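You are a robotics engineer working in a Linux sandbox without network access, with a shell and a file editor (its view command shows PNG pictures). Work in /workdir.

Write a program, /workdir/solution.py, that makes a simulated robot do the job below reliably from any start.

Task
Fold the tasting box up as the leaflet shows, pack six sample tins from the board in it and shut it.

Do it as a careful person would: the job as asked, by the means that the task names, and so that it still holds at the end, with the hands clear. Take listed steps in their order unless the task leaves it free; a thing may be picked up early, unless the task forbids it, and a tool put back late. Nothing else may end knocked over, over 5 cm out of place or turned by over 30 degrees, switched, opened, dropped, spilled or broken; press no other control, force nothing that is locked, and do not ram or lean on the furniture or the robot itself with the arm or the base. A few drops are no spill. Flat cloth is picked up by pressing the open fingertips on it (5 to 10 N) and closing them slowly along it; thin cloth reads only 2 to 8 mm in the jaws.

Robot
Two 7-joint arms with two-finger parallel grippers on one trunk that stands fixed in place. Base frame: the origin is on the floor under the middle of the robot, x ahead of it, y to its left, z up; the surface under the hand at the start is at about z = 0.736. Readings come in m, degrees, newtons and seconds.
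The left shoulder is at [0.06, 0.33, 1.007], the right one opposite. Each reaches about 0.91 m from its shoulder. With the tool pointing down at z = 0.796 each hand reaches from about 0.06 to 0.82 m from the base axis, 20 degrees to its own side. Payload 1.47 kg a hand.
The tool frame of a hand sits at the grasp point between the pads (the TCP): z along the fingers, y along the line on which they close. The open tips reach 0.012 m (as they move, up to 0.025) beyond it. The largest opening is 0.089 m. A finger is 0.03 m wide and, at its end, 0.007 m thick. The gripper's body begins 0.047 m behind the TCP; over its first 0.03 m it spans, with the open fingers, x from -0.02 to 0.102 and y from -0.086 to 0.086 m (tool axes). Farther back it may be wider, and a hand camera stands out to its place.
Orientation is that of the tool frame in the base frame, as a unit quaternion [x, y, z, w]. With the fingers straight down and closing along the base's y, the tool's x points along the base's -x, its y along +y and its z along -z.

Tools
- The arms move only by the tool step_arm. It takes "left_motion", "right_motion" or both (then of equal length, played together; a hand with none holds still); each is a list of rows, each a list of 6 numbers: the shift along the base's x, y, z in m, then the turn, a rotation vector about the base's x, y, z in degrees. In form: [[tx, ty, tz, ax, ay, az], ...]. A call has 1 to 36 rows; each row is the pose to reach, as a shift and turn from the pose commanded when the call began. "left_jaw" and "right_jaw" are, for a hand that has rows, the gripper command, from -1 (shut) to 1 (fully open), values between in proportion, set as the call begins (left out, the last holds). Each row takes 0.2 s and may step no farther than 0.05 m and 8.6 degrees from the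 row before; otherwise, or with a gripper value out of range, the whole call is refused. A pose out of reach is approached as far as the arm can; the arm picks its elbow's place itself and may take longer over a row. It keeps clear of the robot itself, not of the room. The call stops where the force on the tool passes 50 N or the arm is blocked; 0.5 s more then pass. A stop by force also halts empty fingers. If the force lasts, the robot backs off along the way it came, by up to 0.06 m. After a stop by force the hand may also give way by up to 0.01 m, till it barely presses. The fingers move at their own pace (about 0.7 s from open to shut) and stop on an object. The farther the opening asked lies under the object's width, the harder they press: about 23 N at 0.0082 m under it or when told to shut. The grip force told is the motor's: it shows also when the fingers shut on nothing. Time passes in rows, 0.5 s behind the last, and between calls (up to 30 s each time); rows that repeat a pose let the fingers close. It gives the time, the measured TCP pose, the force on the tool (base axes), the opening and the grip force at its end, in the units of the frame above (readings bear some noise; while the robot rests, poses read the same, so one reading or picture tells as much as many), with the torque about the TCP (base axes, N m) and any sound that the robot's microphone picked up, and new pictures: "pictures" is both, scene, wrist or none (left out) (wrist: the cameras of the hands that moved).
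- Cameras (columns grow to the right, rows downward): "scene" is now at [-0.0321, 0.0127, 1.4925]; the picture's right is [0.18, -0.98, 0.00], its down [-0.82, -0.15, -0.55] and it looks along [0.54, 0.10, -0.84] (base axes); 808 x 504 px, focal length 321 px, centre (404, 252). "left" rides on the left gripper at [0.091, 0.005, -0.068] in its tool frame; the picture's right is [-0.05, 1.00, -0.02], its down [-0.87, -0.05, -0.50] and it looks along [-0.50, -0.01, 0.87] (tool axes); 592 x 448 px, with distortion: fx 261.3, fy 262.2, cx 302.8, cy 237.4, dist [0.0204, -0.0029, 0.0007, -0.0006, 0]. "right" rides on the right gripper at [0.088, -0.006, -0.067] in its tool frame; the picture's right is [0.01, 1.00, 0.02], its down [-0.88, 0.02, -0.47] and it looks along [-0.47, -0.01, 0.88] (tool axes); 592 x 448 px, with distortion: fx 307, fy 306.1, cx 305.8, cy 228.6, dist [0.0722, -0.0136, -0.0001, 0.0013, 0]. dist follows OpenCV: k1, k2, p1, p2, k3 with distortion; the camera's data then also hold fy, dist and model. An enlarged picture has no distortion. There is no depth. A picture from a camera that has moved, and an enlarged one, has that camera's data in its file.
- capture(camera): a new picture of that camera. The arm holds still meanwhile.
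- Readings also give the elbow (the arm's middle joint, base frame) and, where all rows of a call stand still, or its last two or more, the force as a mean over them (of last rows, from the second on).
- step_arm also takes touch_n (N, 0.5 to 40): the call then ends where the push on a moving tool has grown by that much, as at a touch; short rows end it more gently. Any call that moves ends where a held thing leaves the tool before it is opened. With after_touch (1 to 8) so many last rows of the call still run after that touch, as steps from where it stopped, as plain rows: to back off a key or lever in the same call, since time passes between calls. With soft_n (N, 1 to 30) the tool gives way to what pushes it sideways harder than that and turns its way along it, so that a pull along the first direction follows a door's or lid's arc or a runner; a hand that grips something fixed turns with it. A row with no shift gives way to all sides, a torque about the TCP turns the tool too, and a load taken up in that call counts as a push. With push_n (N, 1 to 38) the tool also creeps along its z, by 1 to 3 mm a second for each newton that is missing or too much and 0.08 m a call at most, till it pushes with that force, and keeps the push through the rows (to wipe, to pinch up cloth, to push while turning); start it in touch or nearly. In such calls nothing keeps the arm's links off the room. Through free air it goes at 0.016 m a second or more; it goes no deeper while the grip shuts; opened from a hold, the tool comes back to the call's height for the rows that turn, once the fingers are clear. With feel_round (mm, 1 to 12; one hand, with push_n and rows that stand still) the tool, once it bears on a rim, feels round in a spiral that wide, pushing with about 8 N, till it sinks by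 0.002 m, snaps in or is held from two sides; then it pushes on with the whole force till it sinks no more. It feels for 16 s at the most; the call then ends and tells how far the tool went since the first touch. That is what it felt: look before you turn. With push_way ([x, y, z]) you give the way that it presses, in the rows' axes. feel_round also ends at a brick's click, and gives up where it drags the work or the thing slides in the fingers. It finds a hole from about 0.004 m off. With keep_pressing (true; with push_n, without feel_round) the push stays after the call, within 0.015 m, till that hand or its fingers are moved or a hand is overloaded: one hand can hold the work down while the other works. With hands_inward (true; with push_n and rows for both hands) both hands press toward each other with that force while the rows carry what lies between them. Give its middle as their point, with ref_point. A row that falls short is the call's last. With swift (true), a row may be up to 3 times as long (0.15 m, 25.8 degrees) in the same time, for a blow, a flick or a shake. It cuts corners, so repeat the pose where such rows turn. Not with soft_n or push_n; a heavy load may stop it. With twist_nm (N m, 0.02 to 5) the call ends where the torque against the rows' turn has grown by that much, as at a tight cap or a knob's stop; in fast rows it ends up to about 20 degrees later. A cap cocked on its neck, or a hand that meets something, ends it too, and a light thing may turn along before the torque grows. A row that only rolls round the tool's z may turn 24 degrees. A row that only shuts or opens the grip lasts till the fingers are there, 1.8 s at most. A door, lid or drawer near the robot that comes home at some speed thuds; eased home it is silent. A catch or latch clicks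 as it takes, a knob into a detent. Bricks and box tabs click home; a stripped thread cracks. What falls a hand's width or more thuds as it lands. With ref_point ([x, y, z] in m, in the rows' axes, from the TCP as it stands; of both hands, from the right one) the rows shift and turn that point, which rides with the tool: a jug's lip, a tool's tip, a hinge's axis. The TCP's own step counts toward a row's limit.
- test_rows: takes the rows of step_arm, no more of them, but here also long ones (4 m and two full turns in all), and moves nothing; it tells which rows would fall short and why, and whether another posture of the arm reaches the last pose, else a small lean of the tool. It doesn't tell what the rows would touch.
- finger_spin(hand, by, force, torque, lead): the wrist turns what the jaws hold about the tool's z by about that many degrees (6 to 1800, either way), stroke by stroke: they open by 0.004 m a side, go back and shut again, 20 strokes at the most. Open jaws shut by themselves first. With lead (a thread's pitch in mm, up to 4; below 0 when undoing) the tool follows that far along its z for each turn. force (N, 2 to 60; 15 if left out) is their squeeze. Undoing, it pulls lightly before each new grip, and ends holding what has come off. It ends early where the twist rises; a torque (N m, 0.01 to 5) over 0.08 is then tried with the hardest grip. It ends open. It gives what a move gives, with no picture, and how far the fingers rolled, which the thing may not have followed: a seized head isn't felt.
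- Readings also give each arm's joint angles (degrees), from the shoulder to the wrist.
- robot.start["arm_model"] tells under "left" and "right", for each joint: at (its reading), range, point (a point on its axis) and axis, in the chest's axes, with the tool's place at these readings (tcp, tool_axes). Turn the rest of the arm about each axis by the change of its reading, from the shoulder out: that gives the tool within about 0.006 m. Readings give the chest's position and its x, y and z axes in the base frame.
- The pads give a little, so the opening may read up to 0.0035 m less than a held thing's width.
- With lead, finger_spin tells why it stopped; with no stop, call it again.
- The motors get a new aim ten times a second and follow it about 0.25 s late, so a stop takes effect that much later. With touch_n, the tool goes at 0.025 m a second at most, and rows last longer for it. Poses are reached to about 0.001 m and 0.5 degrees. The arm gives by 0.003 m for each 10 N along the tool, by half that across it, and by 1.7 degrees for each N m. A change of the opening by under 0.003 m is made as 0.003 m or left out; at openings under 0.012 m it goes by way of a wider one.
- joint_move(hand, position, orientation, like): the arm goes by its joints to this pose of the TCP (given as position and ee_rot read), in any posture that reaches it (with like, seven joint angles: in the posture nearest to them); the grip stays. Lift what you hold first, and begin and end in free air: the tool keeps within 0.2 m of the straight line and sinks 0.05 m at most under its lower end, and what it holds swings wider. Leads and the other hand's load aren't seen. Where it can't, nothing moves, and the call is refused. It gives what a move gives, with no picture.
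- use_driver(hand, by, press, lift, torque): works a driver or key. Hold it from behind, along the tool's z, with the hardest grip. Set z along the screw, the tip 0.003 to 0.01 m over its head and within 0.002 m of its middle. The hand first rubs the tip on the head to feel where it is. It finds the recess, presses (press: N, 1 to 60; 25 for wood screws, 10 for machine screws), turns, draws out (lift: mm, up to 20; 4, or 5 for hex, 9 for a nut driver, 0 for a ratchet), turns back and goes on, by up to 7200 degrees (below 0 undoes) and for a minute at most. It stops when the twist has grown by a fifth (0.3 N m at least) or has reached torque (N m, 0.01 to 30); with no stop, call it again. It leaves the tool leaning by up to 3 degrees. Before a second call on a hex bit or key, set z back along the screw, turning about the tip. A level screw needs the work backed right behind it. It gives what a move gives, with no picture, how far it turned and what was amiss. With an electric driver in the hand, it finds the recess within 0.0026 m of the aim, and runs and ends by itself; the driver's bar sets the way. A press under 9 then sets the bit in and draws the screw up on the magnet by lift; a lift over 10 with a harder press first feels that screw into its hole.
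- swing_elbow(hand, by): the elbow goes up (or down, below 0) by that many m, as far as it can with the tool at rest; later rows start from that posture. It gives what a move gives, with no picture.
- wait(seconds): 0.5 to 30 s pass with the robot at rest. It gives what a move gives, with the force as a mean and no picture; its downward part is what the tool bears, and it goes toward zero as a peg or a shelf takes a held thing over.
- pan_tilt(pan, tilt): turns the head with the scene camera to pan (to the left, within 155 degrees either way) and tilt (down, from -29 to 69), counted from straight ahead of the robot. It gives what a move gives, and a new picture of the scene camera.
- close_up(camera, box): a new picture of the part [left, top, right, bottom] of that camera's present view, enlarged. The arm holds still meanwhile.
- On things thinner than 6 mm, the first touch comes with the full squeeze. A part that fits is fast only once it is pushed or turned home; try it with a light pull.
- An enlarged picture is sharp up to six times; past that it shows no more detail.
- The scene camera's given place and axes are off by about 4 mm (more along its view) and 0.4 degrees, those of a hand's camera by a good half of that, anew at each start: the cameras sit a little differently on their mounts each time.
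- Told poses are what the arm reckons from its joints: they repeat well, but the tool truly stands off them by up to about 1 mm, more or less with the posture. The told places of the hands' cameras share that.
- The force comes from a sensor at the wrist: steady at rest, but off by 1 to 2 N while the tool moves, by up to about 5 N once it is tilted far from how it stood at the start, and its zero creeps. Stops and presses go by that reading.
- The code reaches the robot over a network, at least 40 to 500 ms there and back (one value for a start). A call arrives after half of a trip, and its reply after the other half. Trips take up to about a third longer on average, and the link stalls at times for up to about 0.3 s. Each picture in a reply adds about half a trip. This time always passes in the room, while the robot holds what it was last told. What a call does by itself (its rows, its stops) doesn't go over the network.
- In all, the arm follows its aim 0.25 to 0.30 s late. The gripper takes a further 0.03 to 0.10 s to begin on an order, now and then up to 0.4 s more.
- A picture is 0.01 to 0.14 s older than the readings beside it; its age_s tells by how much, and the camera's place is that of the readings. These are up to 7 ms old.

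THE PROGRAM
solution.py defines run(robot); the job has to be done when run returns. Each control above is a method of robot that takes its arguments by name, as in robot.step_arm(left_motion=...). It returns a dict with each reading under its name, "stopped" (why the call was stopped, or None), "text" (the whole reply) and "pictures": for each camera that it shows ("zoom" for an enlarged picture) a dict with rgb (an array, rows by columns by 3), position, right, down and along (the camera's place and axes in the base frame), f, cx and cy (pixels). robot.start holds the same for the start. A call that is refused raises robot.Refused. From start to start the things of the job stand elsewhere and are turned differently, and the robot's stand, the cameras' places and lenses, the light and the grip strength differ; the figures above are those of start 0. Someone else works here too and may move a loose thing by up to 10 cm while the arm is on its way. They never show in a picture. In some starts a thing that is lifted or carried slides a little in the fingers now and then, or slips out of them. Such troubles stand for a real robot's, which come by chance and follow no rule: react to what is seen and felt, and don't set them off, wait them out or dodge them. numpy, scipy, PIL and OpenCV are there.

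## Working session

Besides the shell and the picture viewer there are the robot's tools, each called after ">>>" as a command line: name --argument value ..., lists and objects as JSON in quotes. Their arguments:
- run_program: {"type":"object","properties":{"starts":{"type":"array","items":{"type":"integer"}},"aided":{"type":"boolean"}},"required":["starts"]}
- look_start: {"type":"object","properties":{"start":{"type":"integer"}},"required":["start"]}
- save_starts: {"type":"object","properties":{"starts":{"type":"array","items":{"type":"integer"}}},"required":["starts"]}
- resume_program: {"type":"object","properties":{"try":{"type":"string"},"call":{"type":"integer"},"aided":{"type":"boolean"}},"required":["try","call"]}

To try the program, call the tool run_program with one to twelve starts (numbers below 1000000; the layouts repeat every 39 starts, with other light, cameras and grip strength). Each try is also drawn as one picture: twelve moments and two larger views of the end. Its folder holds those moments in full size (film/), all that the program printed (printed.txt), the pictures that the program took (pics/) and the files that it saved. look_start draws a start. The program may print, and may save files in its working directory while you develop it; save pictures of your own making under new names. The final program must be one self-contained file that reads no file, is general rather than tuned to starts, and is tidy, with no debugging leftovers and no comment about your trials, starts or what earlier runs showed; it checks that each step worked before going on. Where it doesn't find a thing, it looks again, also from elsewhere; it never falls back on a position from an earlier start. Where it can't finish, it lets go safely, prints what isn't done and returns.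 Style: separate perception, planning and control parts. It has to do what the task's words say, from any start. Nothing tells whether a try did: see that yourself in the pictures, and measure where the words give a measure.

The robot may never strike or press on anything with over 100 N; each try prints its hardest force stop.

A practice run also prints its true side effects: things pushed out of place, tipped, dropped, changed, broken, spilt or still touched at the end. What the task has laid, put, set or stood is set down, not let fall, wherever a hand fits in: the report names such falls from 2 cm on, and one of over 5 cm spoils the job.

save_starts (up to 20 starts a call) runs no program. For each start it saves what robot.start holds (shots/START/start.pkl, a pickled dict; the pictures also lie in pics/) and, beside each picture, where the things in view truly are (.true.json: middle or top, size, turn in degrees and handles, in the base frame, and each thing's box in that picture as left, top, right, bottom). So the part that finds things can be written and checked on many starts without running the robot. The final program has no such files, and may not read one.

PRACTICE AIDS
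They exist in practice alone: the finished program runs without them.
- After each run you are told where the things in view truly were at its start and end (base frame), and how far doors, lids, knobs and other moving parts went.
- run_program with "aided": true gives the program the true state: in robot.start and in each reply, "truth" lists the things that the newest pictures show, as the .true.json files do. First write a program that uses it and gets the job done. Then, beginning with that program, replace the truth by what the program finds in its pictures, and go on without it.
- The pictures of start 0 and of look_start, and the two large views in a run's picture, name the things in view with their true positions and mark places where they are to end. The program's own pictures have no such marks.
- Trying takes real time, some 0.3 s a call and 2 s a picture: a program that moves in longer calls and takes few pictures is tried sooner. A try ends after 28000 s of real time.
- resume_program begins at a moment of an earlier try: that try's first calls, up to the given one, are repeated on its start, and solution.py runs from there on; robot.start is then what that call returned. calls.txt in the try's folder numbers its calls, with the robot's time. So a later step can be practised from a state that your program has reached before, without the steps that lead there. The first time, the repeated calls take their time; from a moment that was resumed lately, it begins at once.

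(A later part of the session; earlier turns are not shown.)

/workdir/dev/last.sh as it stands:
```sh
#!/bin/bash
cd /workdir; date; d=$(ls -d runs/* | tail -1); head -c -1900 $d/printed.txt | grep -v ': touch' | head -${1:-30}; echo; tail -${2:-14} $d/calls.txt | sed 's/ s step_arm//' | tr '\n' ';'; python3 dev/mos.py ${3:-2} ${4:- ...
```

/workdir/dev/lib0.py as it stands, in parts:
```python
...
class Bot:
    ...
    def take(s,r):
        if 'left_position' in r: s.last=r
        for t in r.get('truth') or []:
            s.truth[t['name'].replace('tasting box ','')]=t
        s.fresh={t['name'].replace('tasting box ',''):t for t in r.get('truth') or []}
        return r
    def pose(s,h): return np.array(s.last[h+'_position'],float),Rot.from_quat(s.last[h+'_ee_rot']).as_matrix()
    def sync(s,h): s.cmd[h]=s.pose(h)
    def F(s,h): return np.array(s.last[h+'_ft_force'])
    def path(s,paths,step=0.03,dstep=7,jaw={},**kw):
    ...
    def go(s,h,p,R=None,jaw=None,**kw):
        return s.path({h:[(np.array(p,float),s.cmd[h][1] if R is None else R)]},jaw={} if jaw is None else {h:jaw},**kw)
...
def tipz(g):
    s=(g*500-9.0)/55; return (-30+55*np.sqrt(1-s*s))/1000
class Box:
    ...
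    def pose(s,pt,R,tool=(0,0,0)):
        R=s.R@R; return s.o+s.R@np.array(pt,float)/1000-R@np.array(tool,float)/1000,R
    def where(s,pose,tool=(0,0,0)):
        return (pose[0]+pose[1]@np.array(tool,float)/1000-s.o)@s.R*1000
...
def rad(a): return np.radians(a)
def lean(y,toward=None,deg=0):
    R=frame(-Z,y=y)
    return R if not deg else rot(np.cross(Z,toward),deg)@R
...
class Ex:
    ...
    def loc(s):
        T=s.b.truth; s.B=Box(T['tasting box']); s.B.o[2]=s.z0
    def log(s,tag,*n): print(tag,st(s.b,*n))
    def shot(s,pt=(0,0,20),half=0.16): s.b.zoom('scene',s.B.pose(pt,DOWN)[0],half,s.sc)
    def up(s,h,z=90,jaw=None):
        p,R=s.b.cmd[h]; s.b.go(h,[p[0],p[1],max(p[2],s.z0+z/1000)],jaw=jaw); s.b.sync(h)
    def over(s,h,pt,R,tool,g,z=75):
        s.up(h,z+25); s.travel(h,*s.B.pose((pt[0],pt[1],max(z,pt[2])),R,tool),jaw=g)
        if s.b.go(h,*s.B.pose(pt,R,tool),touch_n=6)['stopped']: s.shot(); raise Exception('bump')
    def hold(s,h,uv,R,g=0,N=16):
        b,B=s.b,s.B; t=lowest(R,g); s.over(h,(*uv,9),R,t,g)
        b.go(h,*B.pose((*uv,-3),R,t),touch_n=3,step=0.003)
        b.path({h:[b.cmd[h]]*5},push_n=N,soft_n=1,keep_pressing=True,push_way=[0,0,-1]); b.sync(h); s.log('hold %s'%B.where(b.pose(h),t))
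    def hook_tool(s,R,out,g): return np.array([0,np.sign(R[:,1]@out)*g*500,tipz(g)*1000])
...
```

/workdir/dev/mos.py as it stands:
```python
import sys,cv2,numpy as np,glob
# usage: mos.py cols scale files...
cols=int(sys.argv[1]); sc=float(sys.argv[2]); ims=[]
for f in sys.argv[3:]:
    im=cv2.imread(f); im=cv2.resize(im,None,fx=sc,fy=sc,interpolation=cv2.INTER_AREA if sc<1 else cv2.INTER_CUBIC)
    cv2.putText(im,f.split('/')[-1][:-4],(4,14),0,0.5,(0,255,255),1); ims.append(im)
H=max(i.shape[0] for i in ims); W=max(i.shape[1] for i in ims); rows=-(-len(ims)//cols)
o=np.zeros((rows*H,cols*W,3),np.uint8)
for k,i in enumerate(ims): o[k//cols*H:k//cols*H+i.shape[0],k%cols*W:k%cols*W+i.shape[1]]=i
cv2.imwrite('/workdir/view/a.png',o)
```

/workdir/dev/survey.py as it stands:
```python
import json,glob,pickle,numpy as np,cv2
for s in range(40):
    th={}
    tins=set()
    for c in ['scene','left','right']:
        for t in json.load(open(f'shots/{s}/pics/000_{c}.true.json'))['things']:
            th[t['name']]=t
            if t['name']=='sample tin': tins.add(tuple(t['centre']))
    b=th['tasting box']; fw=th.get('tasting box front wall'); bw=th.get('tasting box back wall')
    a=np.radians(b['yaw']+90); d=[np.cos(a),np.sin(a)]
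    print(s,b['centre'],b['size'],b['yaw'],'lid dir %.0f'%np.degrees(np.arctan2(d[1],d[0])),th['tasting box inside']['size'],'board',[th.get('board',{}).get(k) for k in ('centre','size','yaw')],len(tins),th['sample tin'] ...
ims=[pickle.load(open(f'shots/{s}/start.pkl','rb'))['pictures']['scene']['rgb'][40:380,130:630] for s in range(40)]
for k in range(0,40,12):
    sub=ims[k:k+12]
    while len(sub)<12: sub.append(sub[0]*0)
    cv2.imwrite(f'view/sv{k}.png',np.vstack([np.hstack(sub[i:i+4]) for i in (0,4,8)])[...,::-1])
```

```bash
cd /workdir && grep -h -E '^(over|lift|ear|rest)' runs/01[0-3]_start2/printed.txt runs/009_start2/printed.txt | sed 's/box \[[^]]*\] [-0-9.]* [0-9]*//' | cut -c1-170 | head -60; python3 dev/survey.py | cut -c1-150 | awk '{print}' | sed 's/\[0.173, 0.138, 0.003\]//; s/\[0.146, 0.101[^]]*\]//' | cut -c1-125
```

```text
lift [   0.2 -133.     0.8] right side=0.0  FL [-0.8, 0.3, 15.9] FR [-2.4, -5.8, 2.4] t=21.9
lift [   0.5 -131.4   10.8] right side=12.0  FL [-0.8, 0.6, 16.1] FR [-1.3, -6.9, -1.7] t=24.0
lift [   1.4 -125.1   24.1] right side=29.1  FL [-0.5, 1.4, 15.8] FR [-1.9, -7.8, 0.1] t=26.1
lift [   1.4 -113.3   38.1] right side=50.4  FL [-0.7, 1.5, 15.9] FR [-0.9, -5.9, 2.4] t=28.3
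rest right side=21.3  FL [-0.5, 1.3, 16.1] FR [0.0, 0.1, -0.1] t=29.6
over right side=133.3  FL [-0.3, 1.2, 16.0] FR [-0.9, -2.3, 1.5] t=35.6
rest right side=68.8  FL [-0.3, 1.5, 16.2] FR [-0.3, 0.0, -0.2] t=38.0
lift [  1.1 129.4   3.8] left side=-0.0  FL [0.1, 3.0, 4.8] FR [-2.7, -1.6, 16.0] t=56.3
lift [  0.1 111.9  12. ] left side=-0.0  FL [0.4, -0.8, -0.2] FR [-2.7, -1.4, 15.9] t=58.4
lift [ 0.4 89.3 18. ] left side=-0.0  FL [0.3, -0.2, 0.2] FR [-2.6, -1.4, 15.8] t=60.5
lift [-0.  65.6 17.3] left side=-0.0  FL [0.0, -0.3, -0.8] FR [-2.6, -1.4, 15.9] t=62.6
rest left side=-0.0  FL [0.3, -0.3, -0.7] FR [-2.3, -1.0, 15.6] t=63.9
over left side=-0.0  FL [-0.1, -0.1, 0.1] FR [-0.6, 0.5, 15.0] t=70.0
rest left side=-0.0  FL [0.3, 0.0, 0.0] FR [-0.5, 0.4, 14.9] t=72.3
ear left side=0.0 left front ear=0.0  FL [0.2, -0.6, 0.2] FR [-1.7, -0.3, 16.8] t=81.2
rest left side=None left front ear=0.0  FL [0.1, -0.6, -0.1] FR [-1.1, -0.2, 16.1] t=83.7
ear left side=0.0 left back ear=0.0  FL [0.1, 0.1, -0.3] FR [-1.2, -0.3, 16.3] t=93.3
rest left side=None left back ear=0.0  FL [0.7, 0.3, -0.1] FR [-0.9, 0.1, 16.1] t=95.9
ear right side=134.6 right front ear=-1.8  FL [1.6, 1.1, 3.9] FR [-2.1, -1.6, 2.3] t=115.3
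rest right side=75.4 right front ear=0.5  FL [-0.2, 1.9, 4.5] FR [-0.1, -0.1, -0.2] t=117.9
ear right side=71.4 right back ear=147.2  FL [-1.5, 0.7, 4.6] FR [0.7, 0.1, -0.1] t=127.4
rest right side=70.6 right back ear=76.5  FL [-1.2, 0.6, 4.6] FR [-0.5, 0.2, 0.1] t=130.0
lift [   0.7 -129.     3.1] right side=-0.0  FL [-0.8, 0.9, 16.1] FR [-0.1, -3.3, 5.3] t=25.9
lift [  -0.5 -113.1   12. ] right side=-0.0  FL [-1.1, 0.8, 16.0] FR [0.0, 0.1, 0.1] t=28.0
lift [ -0.8 -89.8  17.8] right side=-0.0  FL [-0.8, 0.9, 15.9] FR [0.1, 0.0, 0.2] t=30.1
lift [ -0.6 -67.6  17.9] right side=-0.0  FL [-0.9, 0.7, 16.0] FR [-0.1, 0.8, 0.4] t=32.2
rest right side=-0.0  FL [-1.0, 0.7, 15.9] FR [0.2, 0.0, -0.1] t=33.5
over right side=-0.0  FL [-0.8, 0.7, 16.1] FR [-0.1, 0.6, 0.2] t=39.7
rest right side=-0.0  FL [-0.8, 0.5, 15.9] FR [-0.5, 0.1, 0.1] t=42.2
lift [ -0.5 133.4   1.5] left side=0.0  FL [-0.1, 5.4, 0.3] FR [-2.9, -1.5, 16.5] t=65.1
lift [  0.  131.5  12.4] left side=13.5  FL [0.8, 6.6, -2.1] FR [-3.1, -1.7, 16.6] t=67.2
lift [  0.5 119.3  26.9] left side=6.8  FL [0.3, 0.1, -0.1] FR [-2.7, -1.8, 16.4] t=69.4
lift [ 0.1 96.1 25.6] left side=6.8  FL [0.4, -0.2, -0.2] FR [-2.5, -1.7, 16.4] t=71.5
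rest left side=6.8  FL [0.4, -0.2, -0.3] FR [-2.3, -1.5, 16.2] t=72.8
over left side=129.0  FL [0.5, 1.4, 2.6] FR [-2.6, -2.0, 16.6] t=78.6
rest left side=66.4  FL [0.2, -0.5, 0.1] FR [-2.8, -2.3, 16.9] t=81.1
ear left side=67.7 left front ear=132.7  FL [-0.1, -0.2, -0.5] FR [-2.2, -1.6, 16.4] t=91.6
rest left side=64.5 left front ear=68.5  FL [0.5, -0.1, -0.6] FR [-1.9, -1.3, 16.0] t=94.1
ear left side=67.8 left back ear=132.2  FL [1.1, 0.1, 0.2] FR [-2.0, -1.7, 16.4] t=105.4
rest left side=65.3 left back ear=68.3  FL [0.6, 0.0, 0.0] FR [-1.3, -1.1, 15.7] t=107.9
ear right side=0.0 right front ear=0.0  FL [-1.0, -0.3, 17.0] FR [-0.2, 0.5, 0.3] t=132.5
rest right side=None right front ear=0.0  FL [-0.7, -0.4, 16.8] FR [0.0, 0.2, -0.1] t=135.2
ear right side=0.0 right back ear=0.0  FL [0.0, -0.8, 15.1] FR [0.3, 0.2, 0.2] t=146.7
rest right side=None right back ear=0.0  FL [-0.8, -0.3, 17.0] FR [0.1, 0.3, 0.0] t=149.4
lift [   0.5 -133.6    0.3] right side=0.1  FL [-1.1, 0.8, 15.8] FR [-4.5, -5.0, 5.4] t=28.4
lift [   0.8 -132.4    7.8] right side=9.0  FL [-1.1, 1.1, 16.1] FR [-1.8, -6.6, -1.3] t=30.5
lift [   0.1 -113.4   22.5] right side=0.1  FL [-1.0, 2.2, 16.4] FR [-0.2, 0.3, 0.2] t=32.6
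lift [  0.1 -90.9  20.8] right side=0.1  FL [-0.7, 2.0, 16.0] FR [-0.3, -0.1, 0.1] t=34.7
rest right side=0.1  FL [-0.7, 2.2, 16.3] FR [-0.2, 0.1, -0.2] t=36.7
over right side=0.1  FL [-0.5, 1.9, 16.0] FR [-0.3, 0.2, 0.0] t=42.8
rest right side=0.1  FL [-0.3, 1.8, 16.0] FR [-0.1, 0.2, -0.4] t=45.1
lift [  0.3 133.9   0.9] left side=0.0  FL [-1.2, 4.8, 2.8] FR [-1.4, -1.1, 14.9] t=70.7
lift [  0.3 132.   11.3] left side=12.6  FL [1.5, 6.9, -1.8] FR [-2.0, -1.6, 15.2] t=72.8
lift [  0.4 120.5  25.8] left side=5.9  FL [0.4, -0.5, 0.2] FR [-1.9, -1.8, 15.1] t=74.9
lift [ 0.5 97.9 25. ] left side=5.9  FL [0.3, -0.1, 0.3] FR [-2.1, -1.9, 15.4] t=77.1
rest left side=5.9  FL [0.4, -0.6, -0.4] FR [-2.4, -2.5, 16.0] t=78.2
over left side=135.1  FL [0.0, 1.9, 4.5] FR [-2.1, -2.2, 15.5] t=84.1
rest left side=70.0  FL [0.1, -0.3, -0.2] FR [-1.5, -1.9, 14.9] t=86.4
ear left side=66.2 left front ear=149.6  FL [-0.4, -0.5, -0.3] FR [-1.9, -2.0, 15.5] t=97.6
rest left side=65.6 left front ear=77.9  FL [0.6, 0.1, -0.3] FR [-1.5, -1.5, 15.0] t=100.1
0 [0.488, 0.217, 0.738]  -104.0 lid dir -14  board [[0.478, -0.122, 0.741], [0.157, 0.231, 0.01], -93.0] 6 [0.035, 
1 [0.438, 0.179, 0.737]  -18.0 lid dir 72  board [None, None, None] 6 [0.035, 0.035, 0.02] []
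2 [0.552, 0.159, 0.744]  -97.0 lid dir -7  board [[0.599, -0.129, 0.747], [0.144, 0.24, 0.011], -102.0] 6 [0.036, 0
3 [0.473, 0.099, 0.736]  -62.0 lid dir 28  board [None, None, None] 6 [0.036, 0.036, 0.022] ['burr spring']
4 [0.473, 0.15, 0.75]  50.0 lid dir 140  board [None, None, None] 6 [0.035, 0.035, 0.019] ['burr spring']
5 [0.52, 0.067, 0.738]  -28.0 lid dir 62  board [None, None, None] 6 [0.037, 0.037, 0.022] []
6 [0.576, 0.102, 0.736]  7.0 lid dir 97  board [None, None, None] 6 [0.04, 0.04, 0.021] []
7 [0.524, 0.192, 0.734]  -10.0 lid dir 80  board [[0.615, -0.15, 0.738], [0.147, 0.245, 0.009], -72.0] 6 [0.039, 0.
8 [0.48, -0.009, 0.75]  9.0 lid dir 99  board [None, None, None] 6 [0.036, 0.036, 0.022] []
9 [0.517, 0.327, 0.733]  -7.0 lid dir 83  board [[0.478, -0.02, 0.737], [0.157, 0.236, 0.009], -77.0] 6 [0.036, 0.0
10 [0.497, 0.179, 0.734]  -108.0 lid dir -18  board [[0.56, -0.157, 0.738], [0.155, 0.241, 0.011], -72.0] 6 [0.037,
11 [0.619, 0.048, 0.744]  26.0 lid dir 116  board [None, None, None] 6 [0.039, 0.039, 0.021] []
12 [0.536, 0.142, 0.744]  18.0 lid dir 108  board [[0.508, -0.115, 0.747], [0.14, 0.234, 0.009], -90.0] 6 [0.036, 0
13 [0.436, 0.176, 0.751]  -83.0 lid dir 7  board [None, None, None] 6 [0.035, 0.035, 0.021] []
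14 [0.518, 0.314, 0.738]  -84.0 lid dir 6  board [None, None, None] 6 [0.037, 0.037, 0.022] []
15 [0.465, 0.139, 0.741]  -35.0 lid dir 55  board [None, None, None] 6 [0.04, 0.04, 0.02] []
16 [0.525, 0.181, 0.75]  -62.0 lid dir 28  board [[0.613, -0.15, 0.753], [0.148, 0.226, 0.01], -66.0] 6 [0.04, 0.04
17 [0.501, 0.084, 0.74]  -85.0 lid dir 5  board [[0.527, -0.163, 0.744], [0.148, 0.234, 0.01], -84.0] 6 [0.036, 0.0
18 [0.545, 0.224, 0.748]  -22.0 lid dir 68  board [[0.497, -0.059, 0.752], [0.14, 0.232, 0.01], -113.0] 6 [0.039, 0
19 [0.565, 0.154, 0.747]  -95.0 lid dir -5  board [[0.596, -0.131, 0.751], [0.151, 0.245, 0.011], -103.0] 6 [0.037,
20 [0.675, 0.059, 0.737]  35.0 lid dir 125  board [None, None, None] 6 [0.039, 0.039, 0.021] []
21 [0.428, 0.338, 0.735]  -81.0 lid dir 9  board [[0.534, 0.052, 0.738], [0.157, 0.222, 0.01], -82.0] 6 [0.037, 0.0
22 [0.419, 0.236, 0.745]  -94.0 lid dir -4  board [[0.441, -0.017, 0.749], [0.155, 0.231, 0.01], -106.0] 6 [0.036, 
23 [0.451, 0.254, 0.74]  1.0 lid dir 91  board [[0.509, -0.077, 0.744], [0.157, 0.224, 0.01], -78.0] 6 [0.038, 0.03
24 [0.557, 0.282, 0.732]  -47.0 lid dir 43  board [[0.584, -0.064, 0.736], [0.144, 0.231, 0.011], -88.0] 6 [0.037, 
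25 [0.448, 0.067, 0.733]  -103.0 lid dir -13  board [None, None, None] 6 [0.038, 0.038, 0.021] ['burr spring', 'con
26 [0.649, 0.114, 0.736]  37.0 lid dir 127  board [[0.564, -0.174, 0.739], [0.157, 0.223, 0.01], -96.0] 6 [0.036, 0
27 [0.548, 0.193, 0.747]  -80.0 lid dir 10  board [None, None, None] 6 [0.035, 0.035, 0.021] []
28 [0.521, 0.101, 0.732]  -41.0 lid dir 49  board [[0.416, -0.201, 0.735], [0.149, 0.223, 0.01], -105.0] 6 [0.04, 0
29 [0.537, 0.164, 0.733]  -79.0 lid dir 11  board [[0.563, -0.121, 0.736], [0.149, 0.23, 0.01], -76.0] 6 [0.039, 0.
30 [0.439, 0.137, 0.747]  -21.0 lid dir 69  board [[0.553, -0.15, 0.75], [0.142, 0.242, 0.01], -76.0] 6 [0.037, 0.0
31 [0.554, 0.264, 0.746]  -88.0 lid dir 2  board [None, None, None] 6 [0.036, 0.036, 0.019] []
32 [0.487, -0.03, 0.75]  6.0 lid dir 96  board [None, None, None] 6 [0.038, 0.038, 0.021] []
33 [0.583, 0.244, 0.736]  -113.0 lid dir -23  board [[0.57, -0.072, 0.739], [0.156, 0.239, 0.009], -99.0] 6 [0.039,
34 [0.61, 0.069, 0.736]  19.0 lid dir 109  board [[0.535, -0.188, 0.739], [0.157, 0.24, 0.01], -107.0] 6 [0.04, 0.0
35 [0.515, 0.165, 0.743]  -25.0 lid dir 65  board [[0.47, -0.143, 0.747], [0.157, 0.219, 0.01], -79.0] 6 [0.04, 0.0
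36 [0.556, 0.15, 0.747]  36.0 lid dir 126  board [[0.53, -0.143, 0.75], [0.162, 0.239, 0.011], -83.0] 6 [0.04, 0.04
37 [0.464, 0.178, 0.738]  -116.0 lid dir -26  board [[0.539, -0.15, 0.742], [0.147, 0.218, 0.01], -66.0] 6 [0.037, 
38 [0.429, 0.091, 0.741]  -34.0 lid dir 56  board [None, None, None] 6 [0.039, 0.039, 0.022] ['box leaflet']
39 [0.488, 0.217, 0.738]  -104.0 lid dir -14  board [[0.478, -0.122, 0.741], [0.157, 0.231, 0.01], -93.0] 6 [0.035,
```

```bash
cd /workdir
cat >> dev/lib0.py <<'E'
    def lift3(s,h,H,out,L,R,g=0.036,top=45,pre=4,feed=1,name=(),steps=(1,)):
        b,B=s.b,s.B; H=np.array(H,float); t=s.hook_tool(R,out,g); e=lambda a:out*np.cos(rad(a))+Z*np.sin(rad(a))
        p=H+out*(L+4); p[2]=6; s.over(h,p,R,t,g); F0=b.F(h); F=lambda:(b.F(h)-F0)@B.R; p[2]=-1.5
        b.go(h,*B.pose(p,R,t),step=0.002); w=B.where(b.pose(h),t); print('seat',w,F()); dz=w[2]+0.1-1.5
        P=lambda a,d:B.pose(H+(L-d)*e(a)+dz*e(a+90),R,t)
        b.path({h:[P(0,-4),P(0,0),P(0,pre/2),P(0,pre)]}); print('pre',B.where(b.pose(h),t),F())
        a0=0
        for f in steps:
            a1=top*f; b.path({h:[P(a,pre+feed*a/top) for a in np.linspace(a0,a1,int((a1-a0)/5)+2)[1:]]}); a0=a1
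            s.log('lift %s %.1f %.1f'%(B.where(b.pose(h),t),F()@e(a0),F()@e(a0-90)),*name)
        b.go(h,b.cmd[h][0]+B.R@(out*0.025+Z*0.003)); s.log('rest',*name)
E
cat > dev/e6.py <<'E'
def run(robot):
    x=Ex(robot); b=x.b
    n=('front wall','wall top','inner wall'); h='left'
    x.up('left',100); b.go('left',b.cmd['left'][0]+[0,0.1,0])
    x.hold('right',(-99,-45),lean(-V,-V,28),N=22); x.loc(); B=x.B
    R=lean(U,-U,8)
    x.lift3('left',(-118.5,47,1.5),-U,53.4,R,name=n,top=55,steps=(0.5,1)); x.shot((-50,0,40),0.13)
    g=0.036; t=x.hook_tool(R,-U,g); P=lambda u,z:B.pose((u,47,z),R,t)
    b.path({h:[P(-178,40),P(-178,4)]})
    for u,z in ((-160,20),(-145,32),(-125,40),(-108,40),(-97,40)):
        r=b.go(h,*P(u,z),step=0.005); x.log((u,z),*n)
    x.shot((-50,0,40),0.13)
    b.go(h,*P(-180,40),step=0.015); x.log('rest',*n)
E
cat dev/lib0.py dev/e6.py > solution.py
```

```text
(no output)
```

>>> resume_program --try "016_start2" --call 100 --aided true

```text
start 2: the program ran to its end; ended at 271 s after 25 calls; force stops 0; side effects: taster front is still touched; picture: runs/017_start2/film.png
truly, at the start (base frame, m): tasting box middle [0.552, 0.159, 0.744], turned -97.0 degrees; sample tin middle [0.529, -0.057, 0.764], turned -16.0 degrees; tasting box inside top [0.553, 0.159, 0.745], turned -97.0 degrees; sample tin middle [0.676, -0.095, 0.764], turned 92.0 degrees; sample tin middle [0.515, -0.132, 0.764], turned 132.0 degrees; sample tin middle [0.585, -0.087, 0.764], turned -33.0 degrees; sample tin middle [0.674, -0.169, 0.764], turned -41.0 degrees; sample tin middle [0.607, -0.154, 0.764], turned -102.0 degrees; tasting box wall top middle [0.432, 0.174, 0.744], turned to -0.0 degrees (shut 90.0, open 0.0); tasting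 box inner wall middle [0.405, 0.177, 0.744], turned to 0.0 degrees (shut 90.0, open 0.0); tasting box front wall middle [0.459, 0.17, 0.744], turned to -0.0 degrees (shut 90.0, open 0.0); tasting box right front ear middle [0.444, 0.061, 0.744], turned to -0.0 degrees (shut 90.0, open 0.0); tasting box left front ear middle [0.471, 0.28, 0.744], turned to -0.0 degrees (shut 90.0, open 0.0); tasting box right side middle [0.538, 0.049, 0.744], turned to 0.0 degrees (shut 90.0, open 0.0); tasting box left side middle [0.565, 0.269, 0.744], turned to 0.0 degrees (shut 90.0, open 0.0); board middle [0.599, -0.129, 0.747], turned -102.0 degrees
truly, at the end (base frame, m): tasting box middle [0.555, 0.159, 0.744], turned -97.0 degrees; tasting box inside top [0.557, 0.159, 0.745], turned -97.0 degrees; tasting box right front ear middle [0.474, 0.099, 0.777], turned to 76.0 degrees (shut 90.0, open 0.0); tasting box front wall middle [0.463, 0.171, 0.744], turned to -0.0 degrees (shut 90.0, open 0.0); tasting box wall top middle [0.436, 0.174, 0.744], turned to 0.2 degrees (shut 90.0, open 0.0); tasting box inner wall middle [0.409, 0.178, 0.744], turned to -0.1 degrees (shut 90.0, open 0.0); tasting box left front ear middle [0.493, 0.239, 0.778], turned to 77.9 degrees (shut 90.0, open 0.0); tasting box right side middle [0.543, 0.064, 0.766], turned to 66.2 degrees (shut 90.0, open 0.0); tasting box right back ear middle [0.617, 0.079, 0.776], turned to 78.4 degrees (shut 90.0, open 0.0); tasting box left side middle [0.567, 0.256, 0.765], turned to 64.1 degrees (shut 90.0, open 0.0); tasting box back wall middle [0.648, 0.148, 0.744], turned to -0.0 degrees (shut 90.0, open 0.0); tasting box left back ear middle [0.635, 0.223, 0.777], turned to 77.7 degrees (shut 90.0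, open 0.0); tasting box lid middle [0.735, 0.137, 0.744], turned to 0.0 degrees (shut 90.0, open 0.0); tasting box right lid wing middle [0.725, 0.037, 0.744], turned to 0.0 degrees (shut 90.0, open 0.0); board middle [0.599, -0.129, 0.747], turned -102.0 degrees; tasting box left lid wing middle [0.75, 0.235, 0.744], turned to 0.0 degrees (shut 90.0, open 0.0)
truly, parts that move: tasting box wall top turns from 90 (shut) to 0 (open) degrees: -0 at the start, -0 to 0.3 on the way, 0.2 at the end; tasting box inner wall turns from 90 (shut) to 0 (open) degrees: 0 at the start, -0.2 to 0 on the way, -0.1 at the end; tasting box front wall turns from 90 (shut) to 0 (open) degrees: -0 at the start, -0 to -0 on the way, -0 at the end; tasting box right front ear turns from 90 (shut) to 0 (open) degrees: -0 at the start, -0 to 76.1 on the way, 76 at the end; tasting box left front ear turns from 90 (shut) to 0 (open) degrees: -0 at the start, -0 to 107.2 on the way, 77.9 at the end; tasting box right side turns from 90 (shut) to 0 (open) degrees: 0 at the start, 0 to 66.2 on the way, 66.2 at the end; tasting box left side turns from 90 (shut) to 0 (open) degrees: 0 at the start, 0 to 64.1 on the way, 64.1 at the end; tasting box right back ear turns from 90 (shut) to 0 (open) degrees: 78.4 at the start, 78.4 to 78.4 on the way, 78.4 at the end
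  > stopped in row 4 (right hand): touch
hold [-97.8 -43.6   0.3]  box [0.554, 0.16, 0.744] -97.0 0 FL [0.8, -0.6, 0.0] FR [-1.2, -0.6, 18.6] t=241.2
seat [-176.5   47.4    1.1] [-1.9  1.4  5.1]
pre [-171.7   47.5    0.8] [-5.1 -0.4  2.5]
lift [-162.8   47.9   24.2] -0.0 -0.0 front wall=-0.0 wall top=0.2 inner wall=-0.1 box [0.555, 0.159, 0.744] -97.0 0 FL [0.9, 0.0, 0.4] FR [-1.5, -1.0, 21.7] t=253.7
lift [-146.8   47.3   40.8] -0.3 0.7 front wall=-0.0 wall top=0.2 inner wall=-0.1 box [0.555, 0.159, 0.744] -97.0 0 FL [0.4, -0.7, -0.2] FR [-1.5, -1.1, 21.9] t=255.8
rest front wall=-0.0 wall top=0.2 inner wall=-0.1 box [0.555, 0.159, 0.744] -97.0 0 FL [0.5, -0.8, 0.1] FR [-1.2, -1.2, 21.7] t=256.9
(-160, 20) front wall=-0.0 wall top=0.2 inner wall=-0.1 box [0.555, 0.159, 0.744] -97.0 0 FL [0.7, -0.1, 0.1] FR [-1.3, -1.0, 21.8] t=261.0
(-145, 32) front wall=-0.0 wall top=0.2 inner wall=-0.1 box [0.555, 0.159, 0.744] -97.0 0 FL [1.0, -0.3, -0.2] FR [-1.1, -0.9, 21.5] t=262.7
(-125, 40) front wall=-0.0 wall top=0.2 inner wall=-0.1 box [0.555, 0.159, 0.744] -97.0 0 FL [0.6, -0.8, 0.0] FR [-1.3, -1.0, 21.7] t=264.7
(-108, 40) front wall=-0.0 wall top=0.2 inner wall=-0.1 box [0.555, 0.159, 0.744] -97.0 0 FL [0.8, -0.4, 0.2] FR [-1.3, -1.1, 21.6] t=266.4
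(-97, 40) front wall=-0.0 wall top=0.2 inner wall=-0.1 box [0.555, 0.159, 0.744] -97.0 0 FL [0.9, -0.2, -0.1] FR [-1.2, -0.9, 21.5] t=267.9
rest front wall=-0.0 wall top=0.2 inner wall=-0.1 box [0.555, 0.159, 0.744] -97.0 0 FL [0.9, -0.1, -0.2] FR [-0.9, -0.8, 21.3] t=270.7
```

```bash
cd /workdir && dev/last.sh 20 12 2 0.8
```

```text
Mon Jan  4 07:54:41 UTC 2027

114 253.7;115 255.8;116 256.9;117 257.3 s close_up;118 259.1;119 261.0;120 262.7;121 264.7;122 266.4;123 267.9;124 268.4 s close_up;125 270.7;
```

View /workdir/view/a.png

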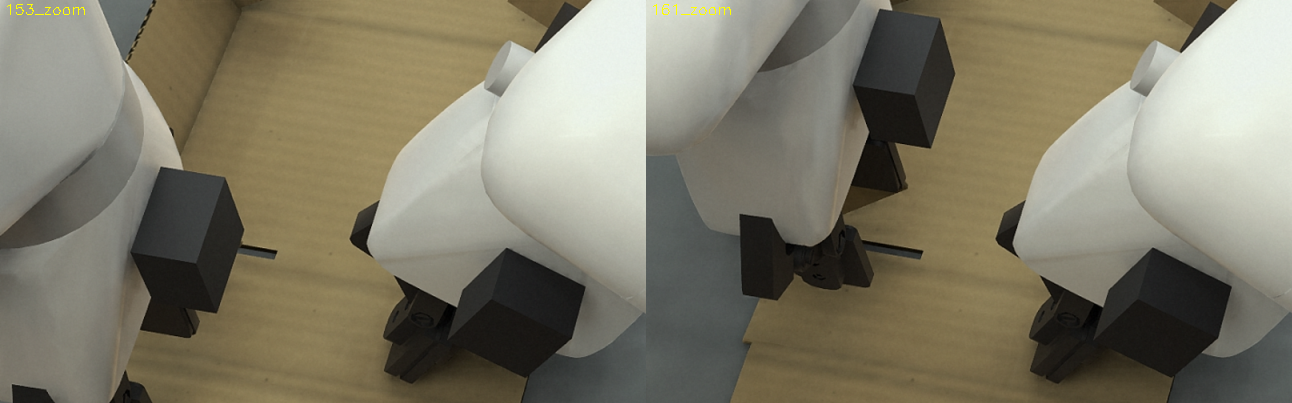

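```bash
cd /workdir && head -c 600 runs/017_start2/printed.txt; tail -26 runs/017_start2/calls.txt | tr '\n' ';' | sed 's/ s step_arm//g'
```

```text
  > stopped in row 4 (right hand): touch
hold [-97.8 -43.6   0.3]  box [0.554, 0.16, 0.744] -97.0 0 FL [0.8, -0.6, 0.0] FR [-1.2, -0.6, 18.6] t=241.2
seat [-176.5   47.4    1.1] [-1.9  1.4  5.1]
pre [-171.7   47.5    0.8] [-5.1 -0.4  2.5]
lift [-162.8   47.9   24.2] -0.0 -0.0 front wall=-0.0 wall top=0.2 inner wall=-0.1 box [0.555, 0.159, 0.744] -97.0 0 FL [0.9, 0.0, 0.4] FR [-1.5, -1.0, 21.7] t=253.7
lift [-146.8   47.3   40.8] -0.3 0.7 front wall=-0.0 wall top=0.2 inner wall=-0.1 box [0.555, 0.159, 0.744] -97.0 0 FL [0.4, -0.7, -0.2] FR [-1.5, -1.1, 21.9] t=255.8
rest front wall=-0.0 wall to100 226.7;101 227.0 s capture;102 228.5;103 230.2;104 231.9;105 233.8;106 237.3;107 239.3;108 241.2;109 242.3;110 244.4;111 248.1;112 249.8;113 251.6;114 253.7;115 255.8;116 256.9;117 257.3 s close_up;118 259.1;119 261.0;120 262.7;121 264.7;122 266.4;123 267.9;124 268.4 s close_up;125 270.7;
```

```bash
cd /workdir && cat > dev/e7.py <<'E'
def run(robot):
    x=Ex(robot); b=x.b; B=x.B; h='left'; n=('wall top','inner wall')
    R=lean(U,-U,8); g=0.036; t=x.hook_tool(R,-U,g); c=np.zeros(3); w0=B.where(b.pose(h),t); F0=b.F(h); R0=b.pose(h)[1]; print(w0)
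    def mv(d,k=2):
        nonlocal c
        c=c+d; b.take(robot.step_arm(left_motion=[[*(B.R@d/1000*(i+1)/k),0,0,0] for i in range(k)]))
        print(c,B.where(b.pose(h),t)-w0,(b.F(h)-F0)@B.R,np.degrees(Rot.from_matrix(b.pose(h)[1]@R0.T).as_rotvec())@B.R,[b.fresh[m]['now'] for m in n if m in b.fresh])
    for d in(4,1.5,1.5,1.5,-1.5,-1.5): mv(-Z*d)
    for d in(3,1.5,1.5,1.5,1.5,1.5,1.5): mv(U*d)
    e=lambda a:-U*np.cos(rad(a))+Z*np.sin(rad(a))
    A=[0,5,15,30,45,60]
    for a0,a1 in zip(A,A[1:]): mv(53.4*(e(a1)-e(a0))-(e(a1)-e(a0))*5,4)
E
cat dev/lib0.py dev/e7.py > solution.py
```

```text
(no output)
```

>>> resume_program --try "017_start2" --call 111 --aided true

```text
start 2: the program ran to its end; ended at 275 s after 19 calls; force stops 0; side effects: taster front is still touched; taster inner is still touched; picture: runs/018_start2/film.png
truly, at the start (base frame, m): tasting box middle [0.552, 0.159, 0.744], turned -97.0 degrees; sample tin middle [0.529, -0.057, 0.764], turned -16.0 degrees; tasting box inside top [0.553, 0.159, 0.745], turned -97.0 degrees; sample tin middle [0.676, -0.095, 0.764], turned 92.0 degrees; sample tin middle [0.515, -0.132, 0.764], turned 132.0 degrees; sample tin middle [0.585, -0.087, 0.764], turned -33.0 degrees; sample tin middle [0.674, -0.169, 0.764], turned -41.0 degrees; sample tin middle [0.607, -0.154, 0.764], turned -102.0 degrees; tasting box wall top middle [0.432, 0.174, 0.744], turned to -0.0 degrees (shut 90.0, open 0.0); tasting box inner wall middle [0.405, 0.177, 0.744], turned to 0.0 degrees (shut 90.0, open 0.0); tasting box front wall middle [0.459, 0.17, 0.744], turned to -0.0 degrees (shut 90.0, open 0.0); tasting box right front ear middle [0.444, 0.061, 0.744], turned to -0.0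 degrees (shut 90.0, open 0.0); tasting box left front ear middle [0.471, 0.28, 0.744], turned to -0.0 degrees (shut 90.0, open 0.0); tasting box right side middle [0.538, 0.049, 0.744], turned to 0.0 degrees (shut 90.0, open 0.0); tasting box left side middle [0.565, 0.269, 0.744], turned to 0.0 degrees (shut 90.0, open 0.0); board middle [0.599, -0.129, 0.747], turned -102.0 degrees
truly, at the end (base frame, m): tasting box middle [0.558, 0.156, 0.744], turned -99.0 degrees; tasting box inside top [0.56, 0.155, 0.745], turned -99.0 degrees; sample tin middle [0.585, -0.087, 0.764], turned -33.0 degrees; sample tin middle [0.674, -0.169, 0.764], turned -41.0 degrees; tasting box right front ear middle [0.476, 0.097, 0.777], turned to 76.0 degrees (shut 90.0, open 0.0); tasting box front wall middle [0.466, 0.17, 0.744], turned to -0.0 degrees (shut 90.0, open 0.0); tasting box wall top middle [0.44, 0.174, 0.746], turned to 35.9 degrees (shut 90.0, open 0.0); tasting box inner wall middle [0.422, 0.177, 0.766], turned to 14.8 degrees (shut 90.0, open 0.0); tasting box left front ear middle [0.498, 0.237, 0.778], turned to 77.7 degrees (shut 90.0, open 0.0); tasting box right side middle [0.544, 0.061, 0.766], turned to 66.2 degrees (shut 90.0, open 0.0); tasting box left side middle [0.573, 0.252, 0.765], turned to 64.1 degrees (shut 90.0, open 0.0); tasting box right back ear middle [0.618, 0.074, 0.776], turned to 78.4 degrees (shut 90.0, open 0.0); tasting box back wall middle [0.651, 0.141, 0.744], turned to -0.1 degrees (shut 90.0, open 0.0); tasting box left back ear middle [0.64, 0.217, 0.777], turned to 77.7 degrees (shut 90.0, open 0.0); tasting box lid middle [0.737, 0.128, 0.744], turned to 0.0 degrees (shut 90.0, open 0.0); tasting box right lid wing middle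 [0.725, 0.028, 0.744], turned to 0.0 degrees (shut 90.0, open 0.0)
truly, parts that move: tasting box wall top turns from 90 (shut) to 0 (open) degrees: -0 at the start, -0 to 35.9 on the way, 35.9 at the end; tasting box inner wall turns from 90 (shut) to 0 (open) degrees: 0 at the start, -0.2 to 14.8 on the way, 14.8 at the end; tasting box front wall turns from 90 (shut) to 0 (open) degrees: -0 at the start, -0 to -0 on the way, -0 at the end; tasting box right front ear turns from 90 (shut) to 0 (open) degrees: -0 at the start, -0 to 76.1 on the way, 76 at the end; tasting box left front ear turns from 90 (shut) to 0 (open) degrees: -0 at the start, -0 to 77.8 on the way, 77.7 at the end; tasting box right side turns from 90 (shut) to 0 (open) degrees: 0 at the start, 0 to 66.2 on the way, 66.2 at the end; tasting box left side turns from 90 (shut) to 0 (open) degrees: 0 at the start, 0 to 64.1 on the way, 64.1 at the end; tasting box right back ear turns from 90 (shut) to 0 (open) degrees: 78.4 at the start, 78.4 to 78.4 on the way, 78.4 at the end
[-175.9   47.7    6.2]
[ 0.  0. -4.] [-0.8 -0.1 -4. ] [ 0.1  0.1 -0.4] [0. 0. 0.] [0.2, -0.0]
[ 0.   0.  -5.5] [ 0.1 -0.1 -5.1] [-0.2  0.2  2. ] [0. 0. 0.] [0.2, -0.0]
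[ 0.  0. -7.] [-0.2 -0.  -5.3] [-0.6  0.7  4.7] [0. 0. 0.] [0.2, -0.0]
[ 0.   0.  -8.5] [-0.4 -0.  -5.4] [-1.8  1.1  7.4] [0.1 0.2 0. ] [0.2, -0.0]
[ 0.  0. -7.] [-0.4 -0.  -5.4] [-0.9  0.9  5.3] [-0.   0.2 -0. ] [0.2, -0.0]
[ 0.   0.  -5.5] [-0.4 -0.  -5.3] [0.3 0.5 2.4] [0.1 0.1 0. ] [0.2, -0.0]
[ 3.   0.  -5.5] [ 2.3  0.3 -5.3] [-1.8 -0.   2.5] [-0.   0.2 -0. ] [0.2, -0.0]
[ 4.5  0.  -5.5] [ 3.4 -0.  -4.9] [-1.8  1.5  3.4] [0.1 0.2 0. ] [0.2, -0.0]
[ 6.   0.  -5.5] [ 3.8  0.  -5. ] [-2.8 -0.5  1.5] [0.1 0.4 0. ] [0.3, -0.2]
[ 7.5  0.  -5.5] [ 4.1  0.1 -5.2] [-4.   0.8  2.5] [0.  0.6 0. ] [0.3, -0.2]
[ 9.   0.  -5.5] [ 4.4  0.2 -5.2] [-6.1  0.7  3.8] [0.  0.7 0. ] [0.3, -0.2]
[10.5  0.  -5.5] [ 4.7  0.3 -5.3] [-7.8  0.6  4.5] [ 0.   0.9 -0.2] [0.3, -0.2]
[12.   0.  -5.5] [ 5.6  0.8 -5.3] [-9.5  2.7  5.7] [ 0.1  1.1 -0.2] [0.3, -0.2]
[12.2  0.  -1.3] [ 6.9  1.  -3.7] [-7.   1.9 -0.4] [ 0.2  0.7 -0.2] [1.1, 0.7]
[13.6  0.   7. ] [8.7 1.5 4.5] [-6.4  2.3 -0.3] [ 0.4  0.7 -0.2] [5.6, 5.2]
[18.5  0.  18.7] [12.7  1.5 15.5] [-7.3  3.   0.4] [ 0.3  1.  -0.1] [12.1, 11.3]
[26.2  0.  28.7] [20.3  1.3 26.7] [-7.8  3.2  1.3] [ 0.2  0.9 -0.3] [21.9, 14.5]
[36.2  0.  36.4] [31.   1.4 36.9] [-9.7  4.3  6.2] [ 0.1  1.  -0.3] [35.9, 14.8]
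```

```bash
cd /workdir
cat > dev/e8.py <<'E'
def run(robot):
    x=Ex(robot); b=x.b; B=x.B
    n=('front wall','wall top','inner wall'); h='left'
    R=lean(U,-U,8); g=0.036; t=x.hook_tool(R,-U,g); v=18; P=lambda u,z:B.pose((u,v,z),R,t)
    b.go(h,b.cmd[h][0]+B.R@(-U*0.04+Z*0.003)); b.sync(h); x.log('rest',*n)
    b.path({h:[P(-178,40),P(-178,4)]})
    for u,z in ((-160,20),(-145,32),(-125,38),(-108,38),(-97,36)):
        r=b.go(h,*P(u,z),step=0.008); x.log((u,z),*n)
    x.shot((-50,0,40),0.13)
    b.go(h,*P(-180,40),step=0.015); x.log('rest',*n)
    x.hold('right',(25,-30),lean(-V,-V+0.4*U,28),N=22); x.loc(); B=x.B
    x.shot((-50,0,40),0.13)
E
cat dev/lib0.py dev/e8.py > solution.py; tail -1 runs/018_start2/calls.txt
```

```text
130 274.6 s step_arm
```

>>> resume_program --try "018_start2" --call 130 --aided true

```text
start 2: the program ran to its end; ended at 301 s after 16 calls; force stops 0; side effects: taster is still touched; picture: runs/019_start2/film.png
truly, at the start (base frame, m): tasting box middle [0.552, 0.159, 0.744], turned -97.0 degrees; sample tin middle [0.529, -0.057, 0.764], turned -16.0 degrees; tasting box inside top [0.553, 0.159, 0.745], turned -97.0 degrees; sample tin middle [0.676, -0.095, 0.764], turned 92.0 degrees; sample tin middle [0.515, -0.132, 0.764], turned 132.0 degrees; sample tin middle [0.585, -0.087, 0.764], turned -33.0 degrees; sample tin middle [0.674, -0.169, 0.764], turned -41.0 degrees; sample tin middle [0.607, -0.154, 0.764], turned -102.0 degrees; tasting box wall top middle [0.432, 0.174, 0.744], turned to -0.0 degrees (shut 90.0, open 0.0); tasting box inner wall middle [0.405, 0.177, 0.744], turned to 0.0 degrees (shut 90.0, open 0.0); tasting box front wall middle [0.459, 0.17, 0.744], turned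 to -0.0 degrees (shut 90.0, open 0.0); tasting box right front ear middle [0.444, 0.061, 0.744], turned to -0.0 degrees (shut 90.0, open 0.0); tasting box left front ear middle [0.471, 0.28, 0.744], turned to -0.0 degrees (shut 90.0, open 0.0); tasting box right side middle [0.538, 0.049, 0.744], turned to 0.0 degrees (shut 90.0, open 0.0); tasting box left side middle [0.565, 0.269, 0.744], turned to 0.0 degrees (shut 90.0, open 0.0); board middle [0.599, -0.129, 0.747], turned -102.0 degrees
truly, at the end (base frame, m): tasting box middle [0.56, 0.149, 0.744], turned -102.0 degrees; sample tin middle [0.529, -0.057, 0.764], turned -16.0 degrees; tasting box inside top [0.562, 0.149, 0.745], turned -102.0 degrees; sample tin middle [0.676, -0.095, 0.764], turned 92.0 degrees; sample tin middle [0.515, -0.132, 0.764], turned 132.0 degrees; sample tin middle [0.585, -0.087, 0.764], turned -33.0 degrees; sample tin middle [0.607, -0.154, 0.764], turned -102.0 degrees; tasting box inner wall middle [0.417, 0.179, 0.752], turned to 0.6 degrees (shut 90.0, open 0.0); tasting box right side middle [0.541, 0.055, 0.766], turned to 66.2 degrees (shut 90.0, open 0.0); tasting box right back ear middle [0.615, 0.065, 0.776], turned to 78.3 degrees (shut 90.0, open 0.0); tasting box wall top middle [0.442, 0.174, 0.745], turned to 14.8 degrees (shut 90.0, open 0.0); tasting box back wall middle [0.652, 0.131, 0.744], turned to 0.0 degrees (shut 90.0, open 0.0); tasting box right front ear middle [0.475, 0.095, 0.777], turned to 75.9 degrees (shut 90.0, open 0.0); tasting box front wall middle [0.469, 0.168, 0.744], turned to 0.0 degrees (shut 90.0, open 0.0); tasting box left back ear middle [0.645, 0.207, 0.777], turned to 77.7 degrees (shut 90.0, open 0.0); tasting box left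 front ear middle [0.504, 0.234, 0.778], turned to 77.7 degrees (shut 90.0, open 0.0)
truly, parts that move: tasting box wall top turns from 90 (shut) to 0 (open) degrees: -0 at the start, -0 to 36 on the way, 14.8 at the end; tasting box inner wall turns from 90 (shut) to 0 (open) degrees: 0 at the start, -1 to 14.8 on the way, 0.6 at the end; tasting box front wall turns from 90 (shut) to 0 (open) degrees: -0 at the start, -0.1 to -0 on the way, 0 at the end; tasting box right front ear turns from 90 (shut) to 0 (open) degrees: -0 at the start, -0 to 76 on the way, 75.9 at the end; tasting box left front ear turns from 90 (shut) to 0 (open) degrees: -0 at the start, -0 to 77.7 on the way, 77.7 at the end; tasting box right side turns from 90 (shut) to 0 (open) degrees: 0 at the start, 0 to 66.2 on the way, 66.2 at the end; tasting box left side turns from 90 (shut) to 0 (open) degrees: 0 at the start, 0 to 64.1 on the way, 64.1 at the end; tasting box right back ear turns from 90 (shut) to 0 (open) degrees: 78.4 at the start, 78.3 to 78.4 on the way, 78.3 at the end
rest front wall=-0.0 wall top=13.3 inner wall=-1.0 box [0.558, 0.156, 0.744] -99.0 0 FL [0.8, -0.3, -0.3] FR [1.6, -1.4, 21.9] t=276.5
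(-160, 20) front wall=-0.0 wall top=18.2 inner wall=2.3 box [0.56, 0.154, 0.744] -100.0 0 FL [-7.7, 2.6, 2.2] FR [3.7, -0.3, 21.0] t=280.7
(-145, 32) front wall=-0.1 wall top=14.8 inner wall=0.6 box [0.562, 0.149, 0.744] -102.0 0 FL [0.9, -0.5, -0.3] FR [5.0, -0.6, 20.2] t=282.3
(-125, 38) front wall=-0.1 wall top=14.8 inner wall=0.6 box [0.562, 0.149, 0.744] -102.0 0 FL [0.9, -0.3, -0.1] FR [3.2, -2.0, 22.7] t=283.8
(-108, 38) front wall=-0.1 wall top=14.8 inner wall=0.6 box [0.562, 0.149, 0.744] -102.0 0 FL [0.5, -0.5, 0.1] FR [3.3, -2.0, 22.6] t=285.4
(-97, 36) front wall=-0.1 wall top=14.8 inner wall=0.6 box [0.562, 0.149, 0.744] -102.0 0 FL [0.4, -0.7, -0.2] FR [2.9, -2.1, 23.0] t=286.7
rest front wall=-0.1 wall top=14.8 inner wall=0.6 box [0.562, 0.149, 0.744] -102.0 0 FL [0.7, -0.2, -0.1] FR [3.1, -2.4, 23.0] t=289.3
  > stopped in row 4 (right hand): touch
hold [ 27.7 -27.5  -0.3]  box [0.56, 0.149, 0.744] -102.0 0 FL [0.7, -0.6, -0.1] FR [-1.9, -2.2, 19.7] t=300.3
```

```bash
cd /workdir && cat > dev/e9.py <<'E'
def run(robot):
    x=Ex(robot); b=x.b; B=x.B
    n=('front wall','wall top','inner wall','left side','right side','left front ear','right front ear'); h='left'
    def log(tag): print(tag,[b.fresh[m]['now'] if m in b.fresh else None for m in n],b.F(h)@B.R,b.truth['tasting box']['centre'][:2],b.truth['tasting box']['yaw'],b.last['clock'])
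    g=0.034; v=8; e=lambda a:-U*np.cos(rad(a))+Z*np.sin(rad(a)); H=np.array([-69,v,1.5]); tz=tipz(g)*1000
    def E(a,r,d=11):
        R=lean(U,-U,np.interp(a,[20,60],[20,0.01])); return B.pose(H+r*e(a),R,(0,-17,tz-d))
    b.path({h:[E(20,112),E(6.5,108)]},jaw={h:g},step=0.015)
    b.path({h:[E(7.5,99),E(7.5,96)]+[E(a,96) for a in np.arange(10,31,5)]}); log('30')
    b.path({h:[E(a,96) for a in np.arange(35,61,5)]}); log('60')
    b.path({h:[E(a,96) for a in np.arange(65,91,5)]}); log('90'); x.shot((-50,0,40),0.13)
    R=lean(U); t=np.array([0,-17,tz]); P=lambda u,z:B.pose((u,v,z),R,t)
    for u,z in ((-52,80),(-42,68),(-37,56),(-36,48),(-36,40),(-38,30),(-42,20)):
        r=b.go(h,*P(u,z),step=0.004); log((u,z))
        if z in(68,48,20): x.shot((-50,0,40),0.13)
        if r['stopped']: break
E
cat dev/lib0.py dev/e9.py > solution.py; tail -1 runs/019_start2/calls.txt
```

```text
146 300.7 s close_up
```

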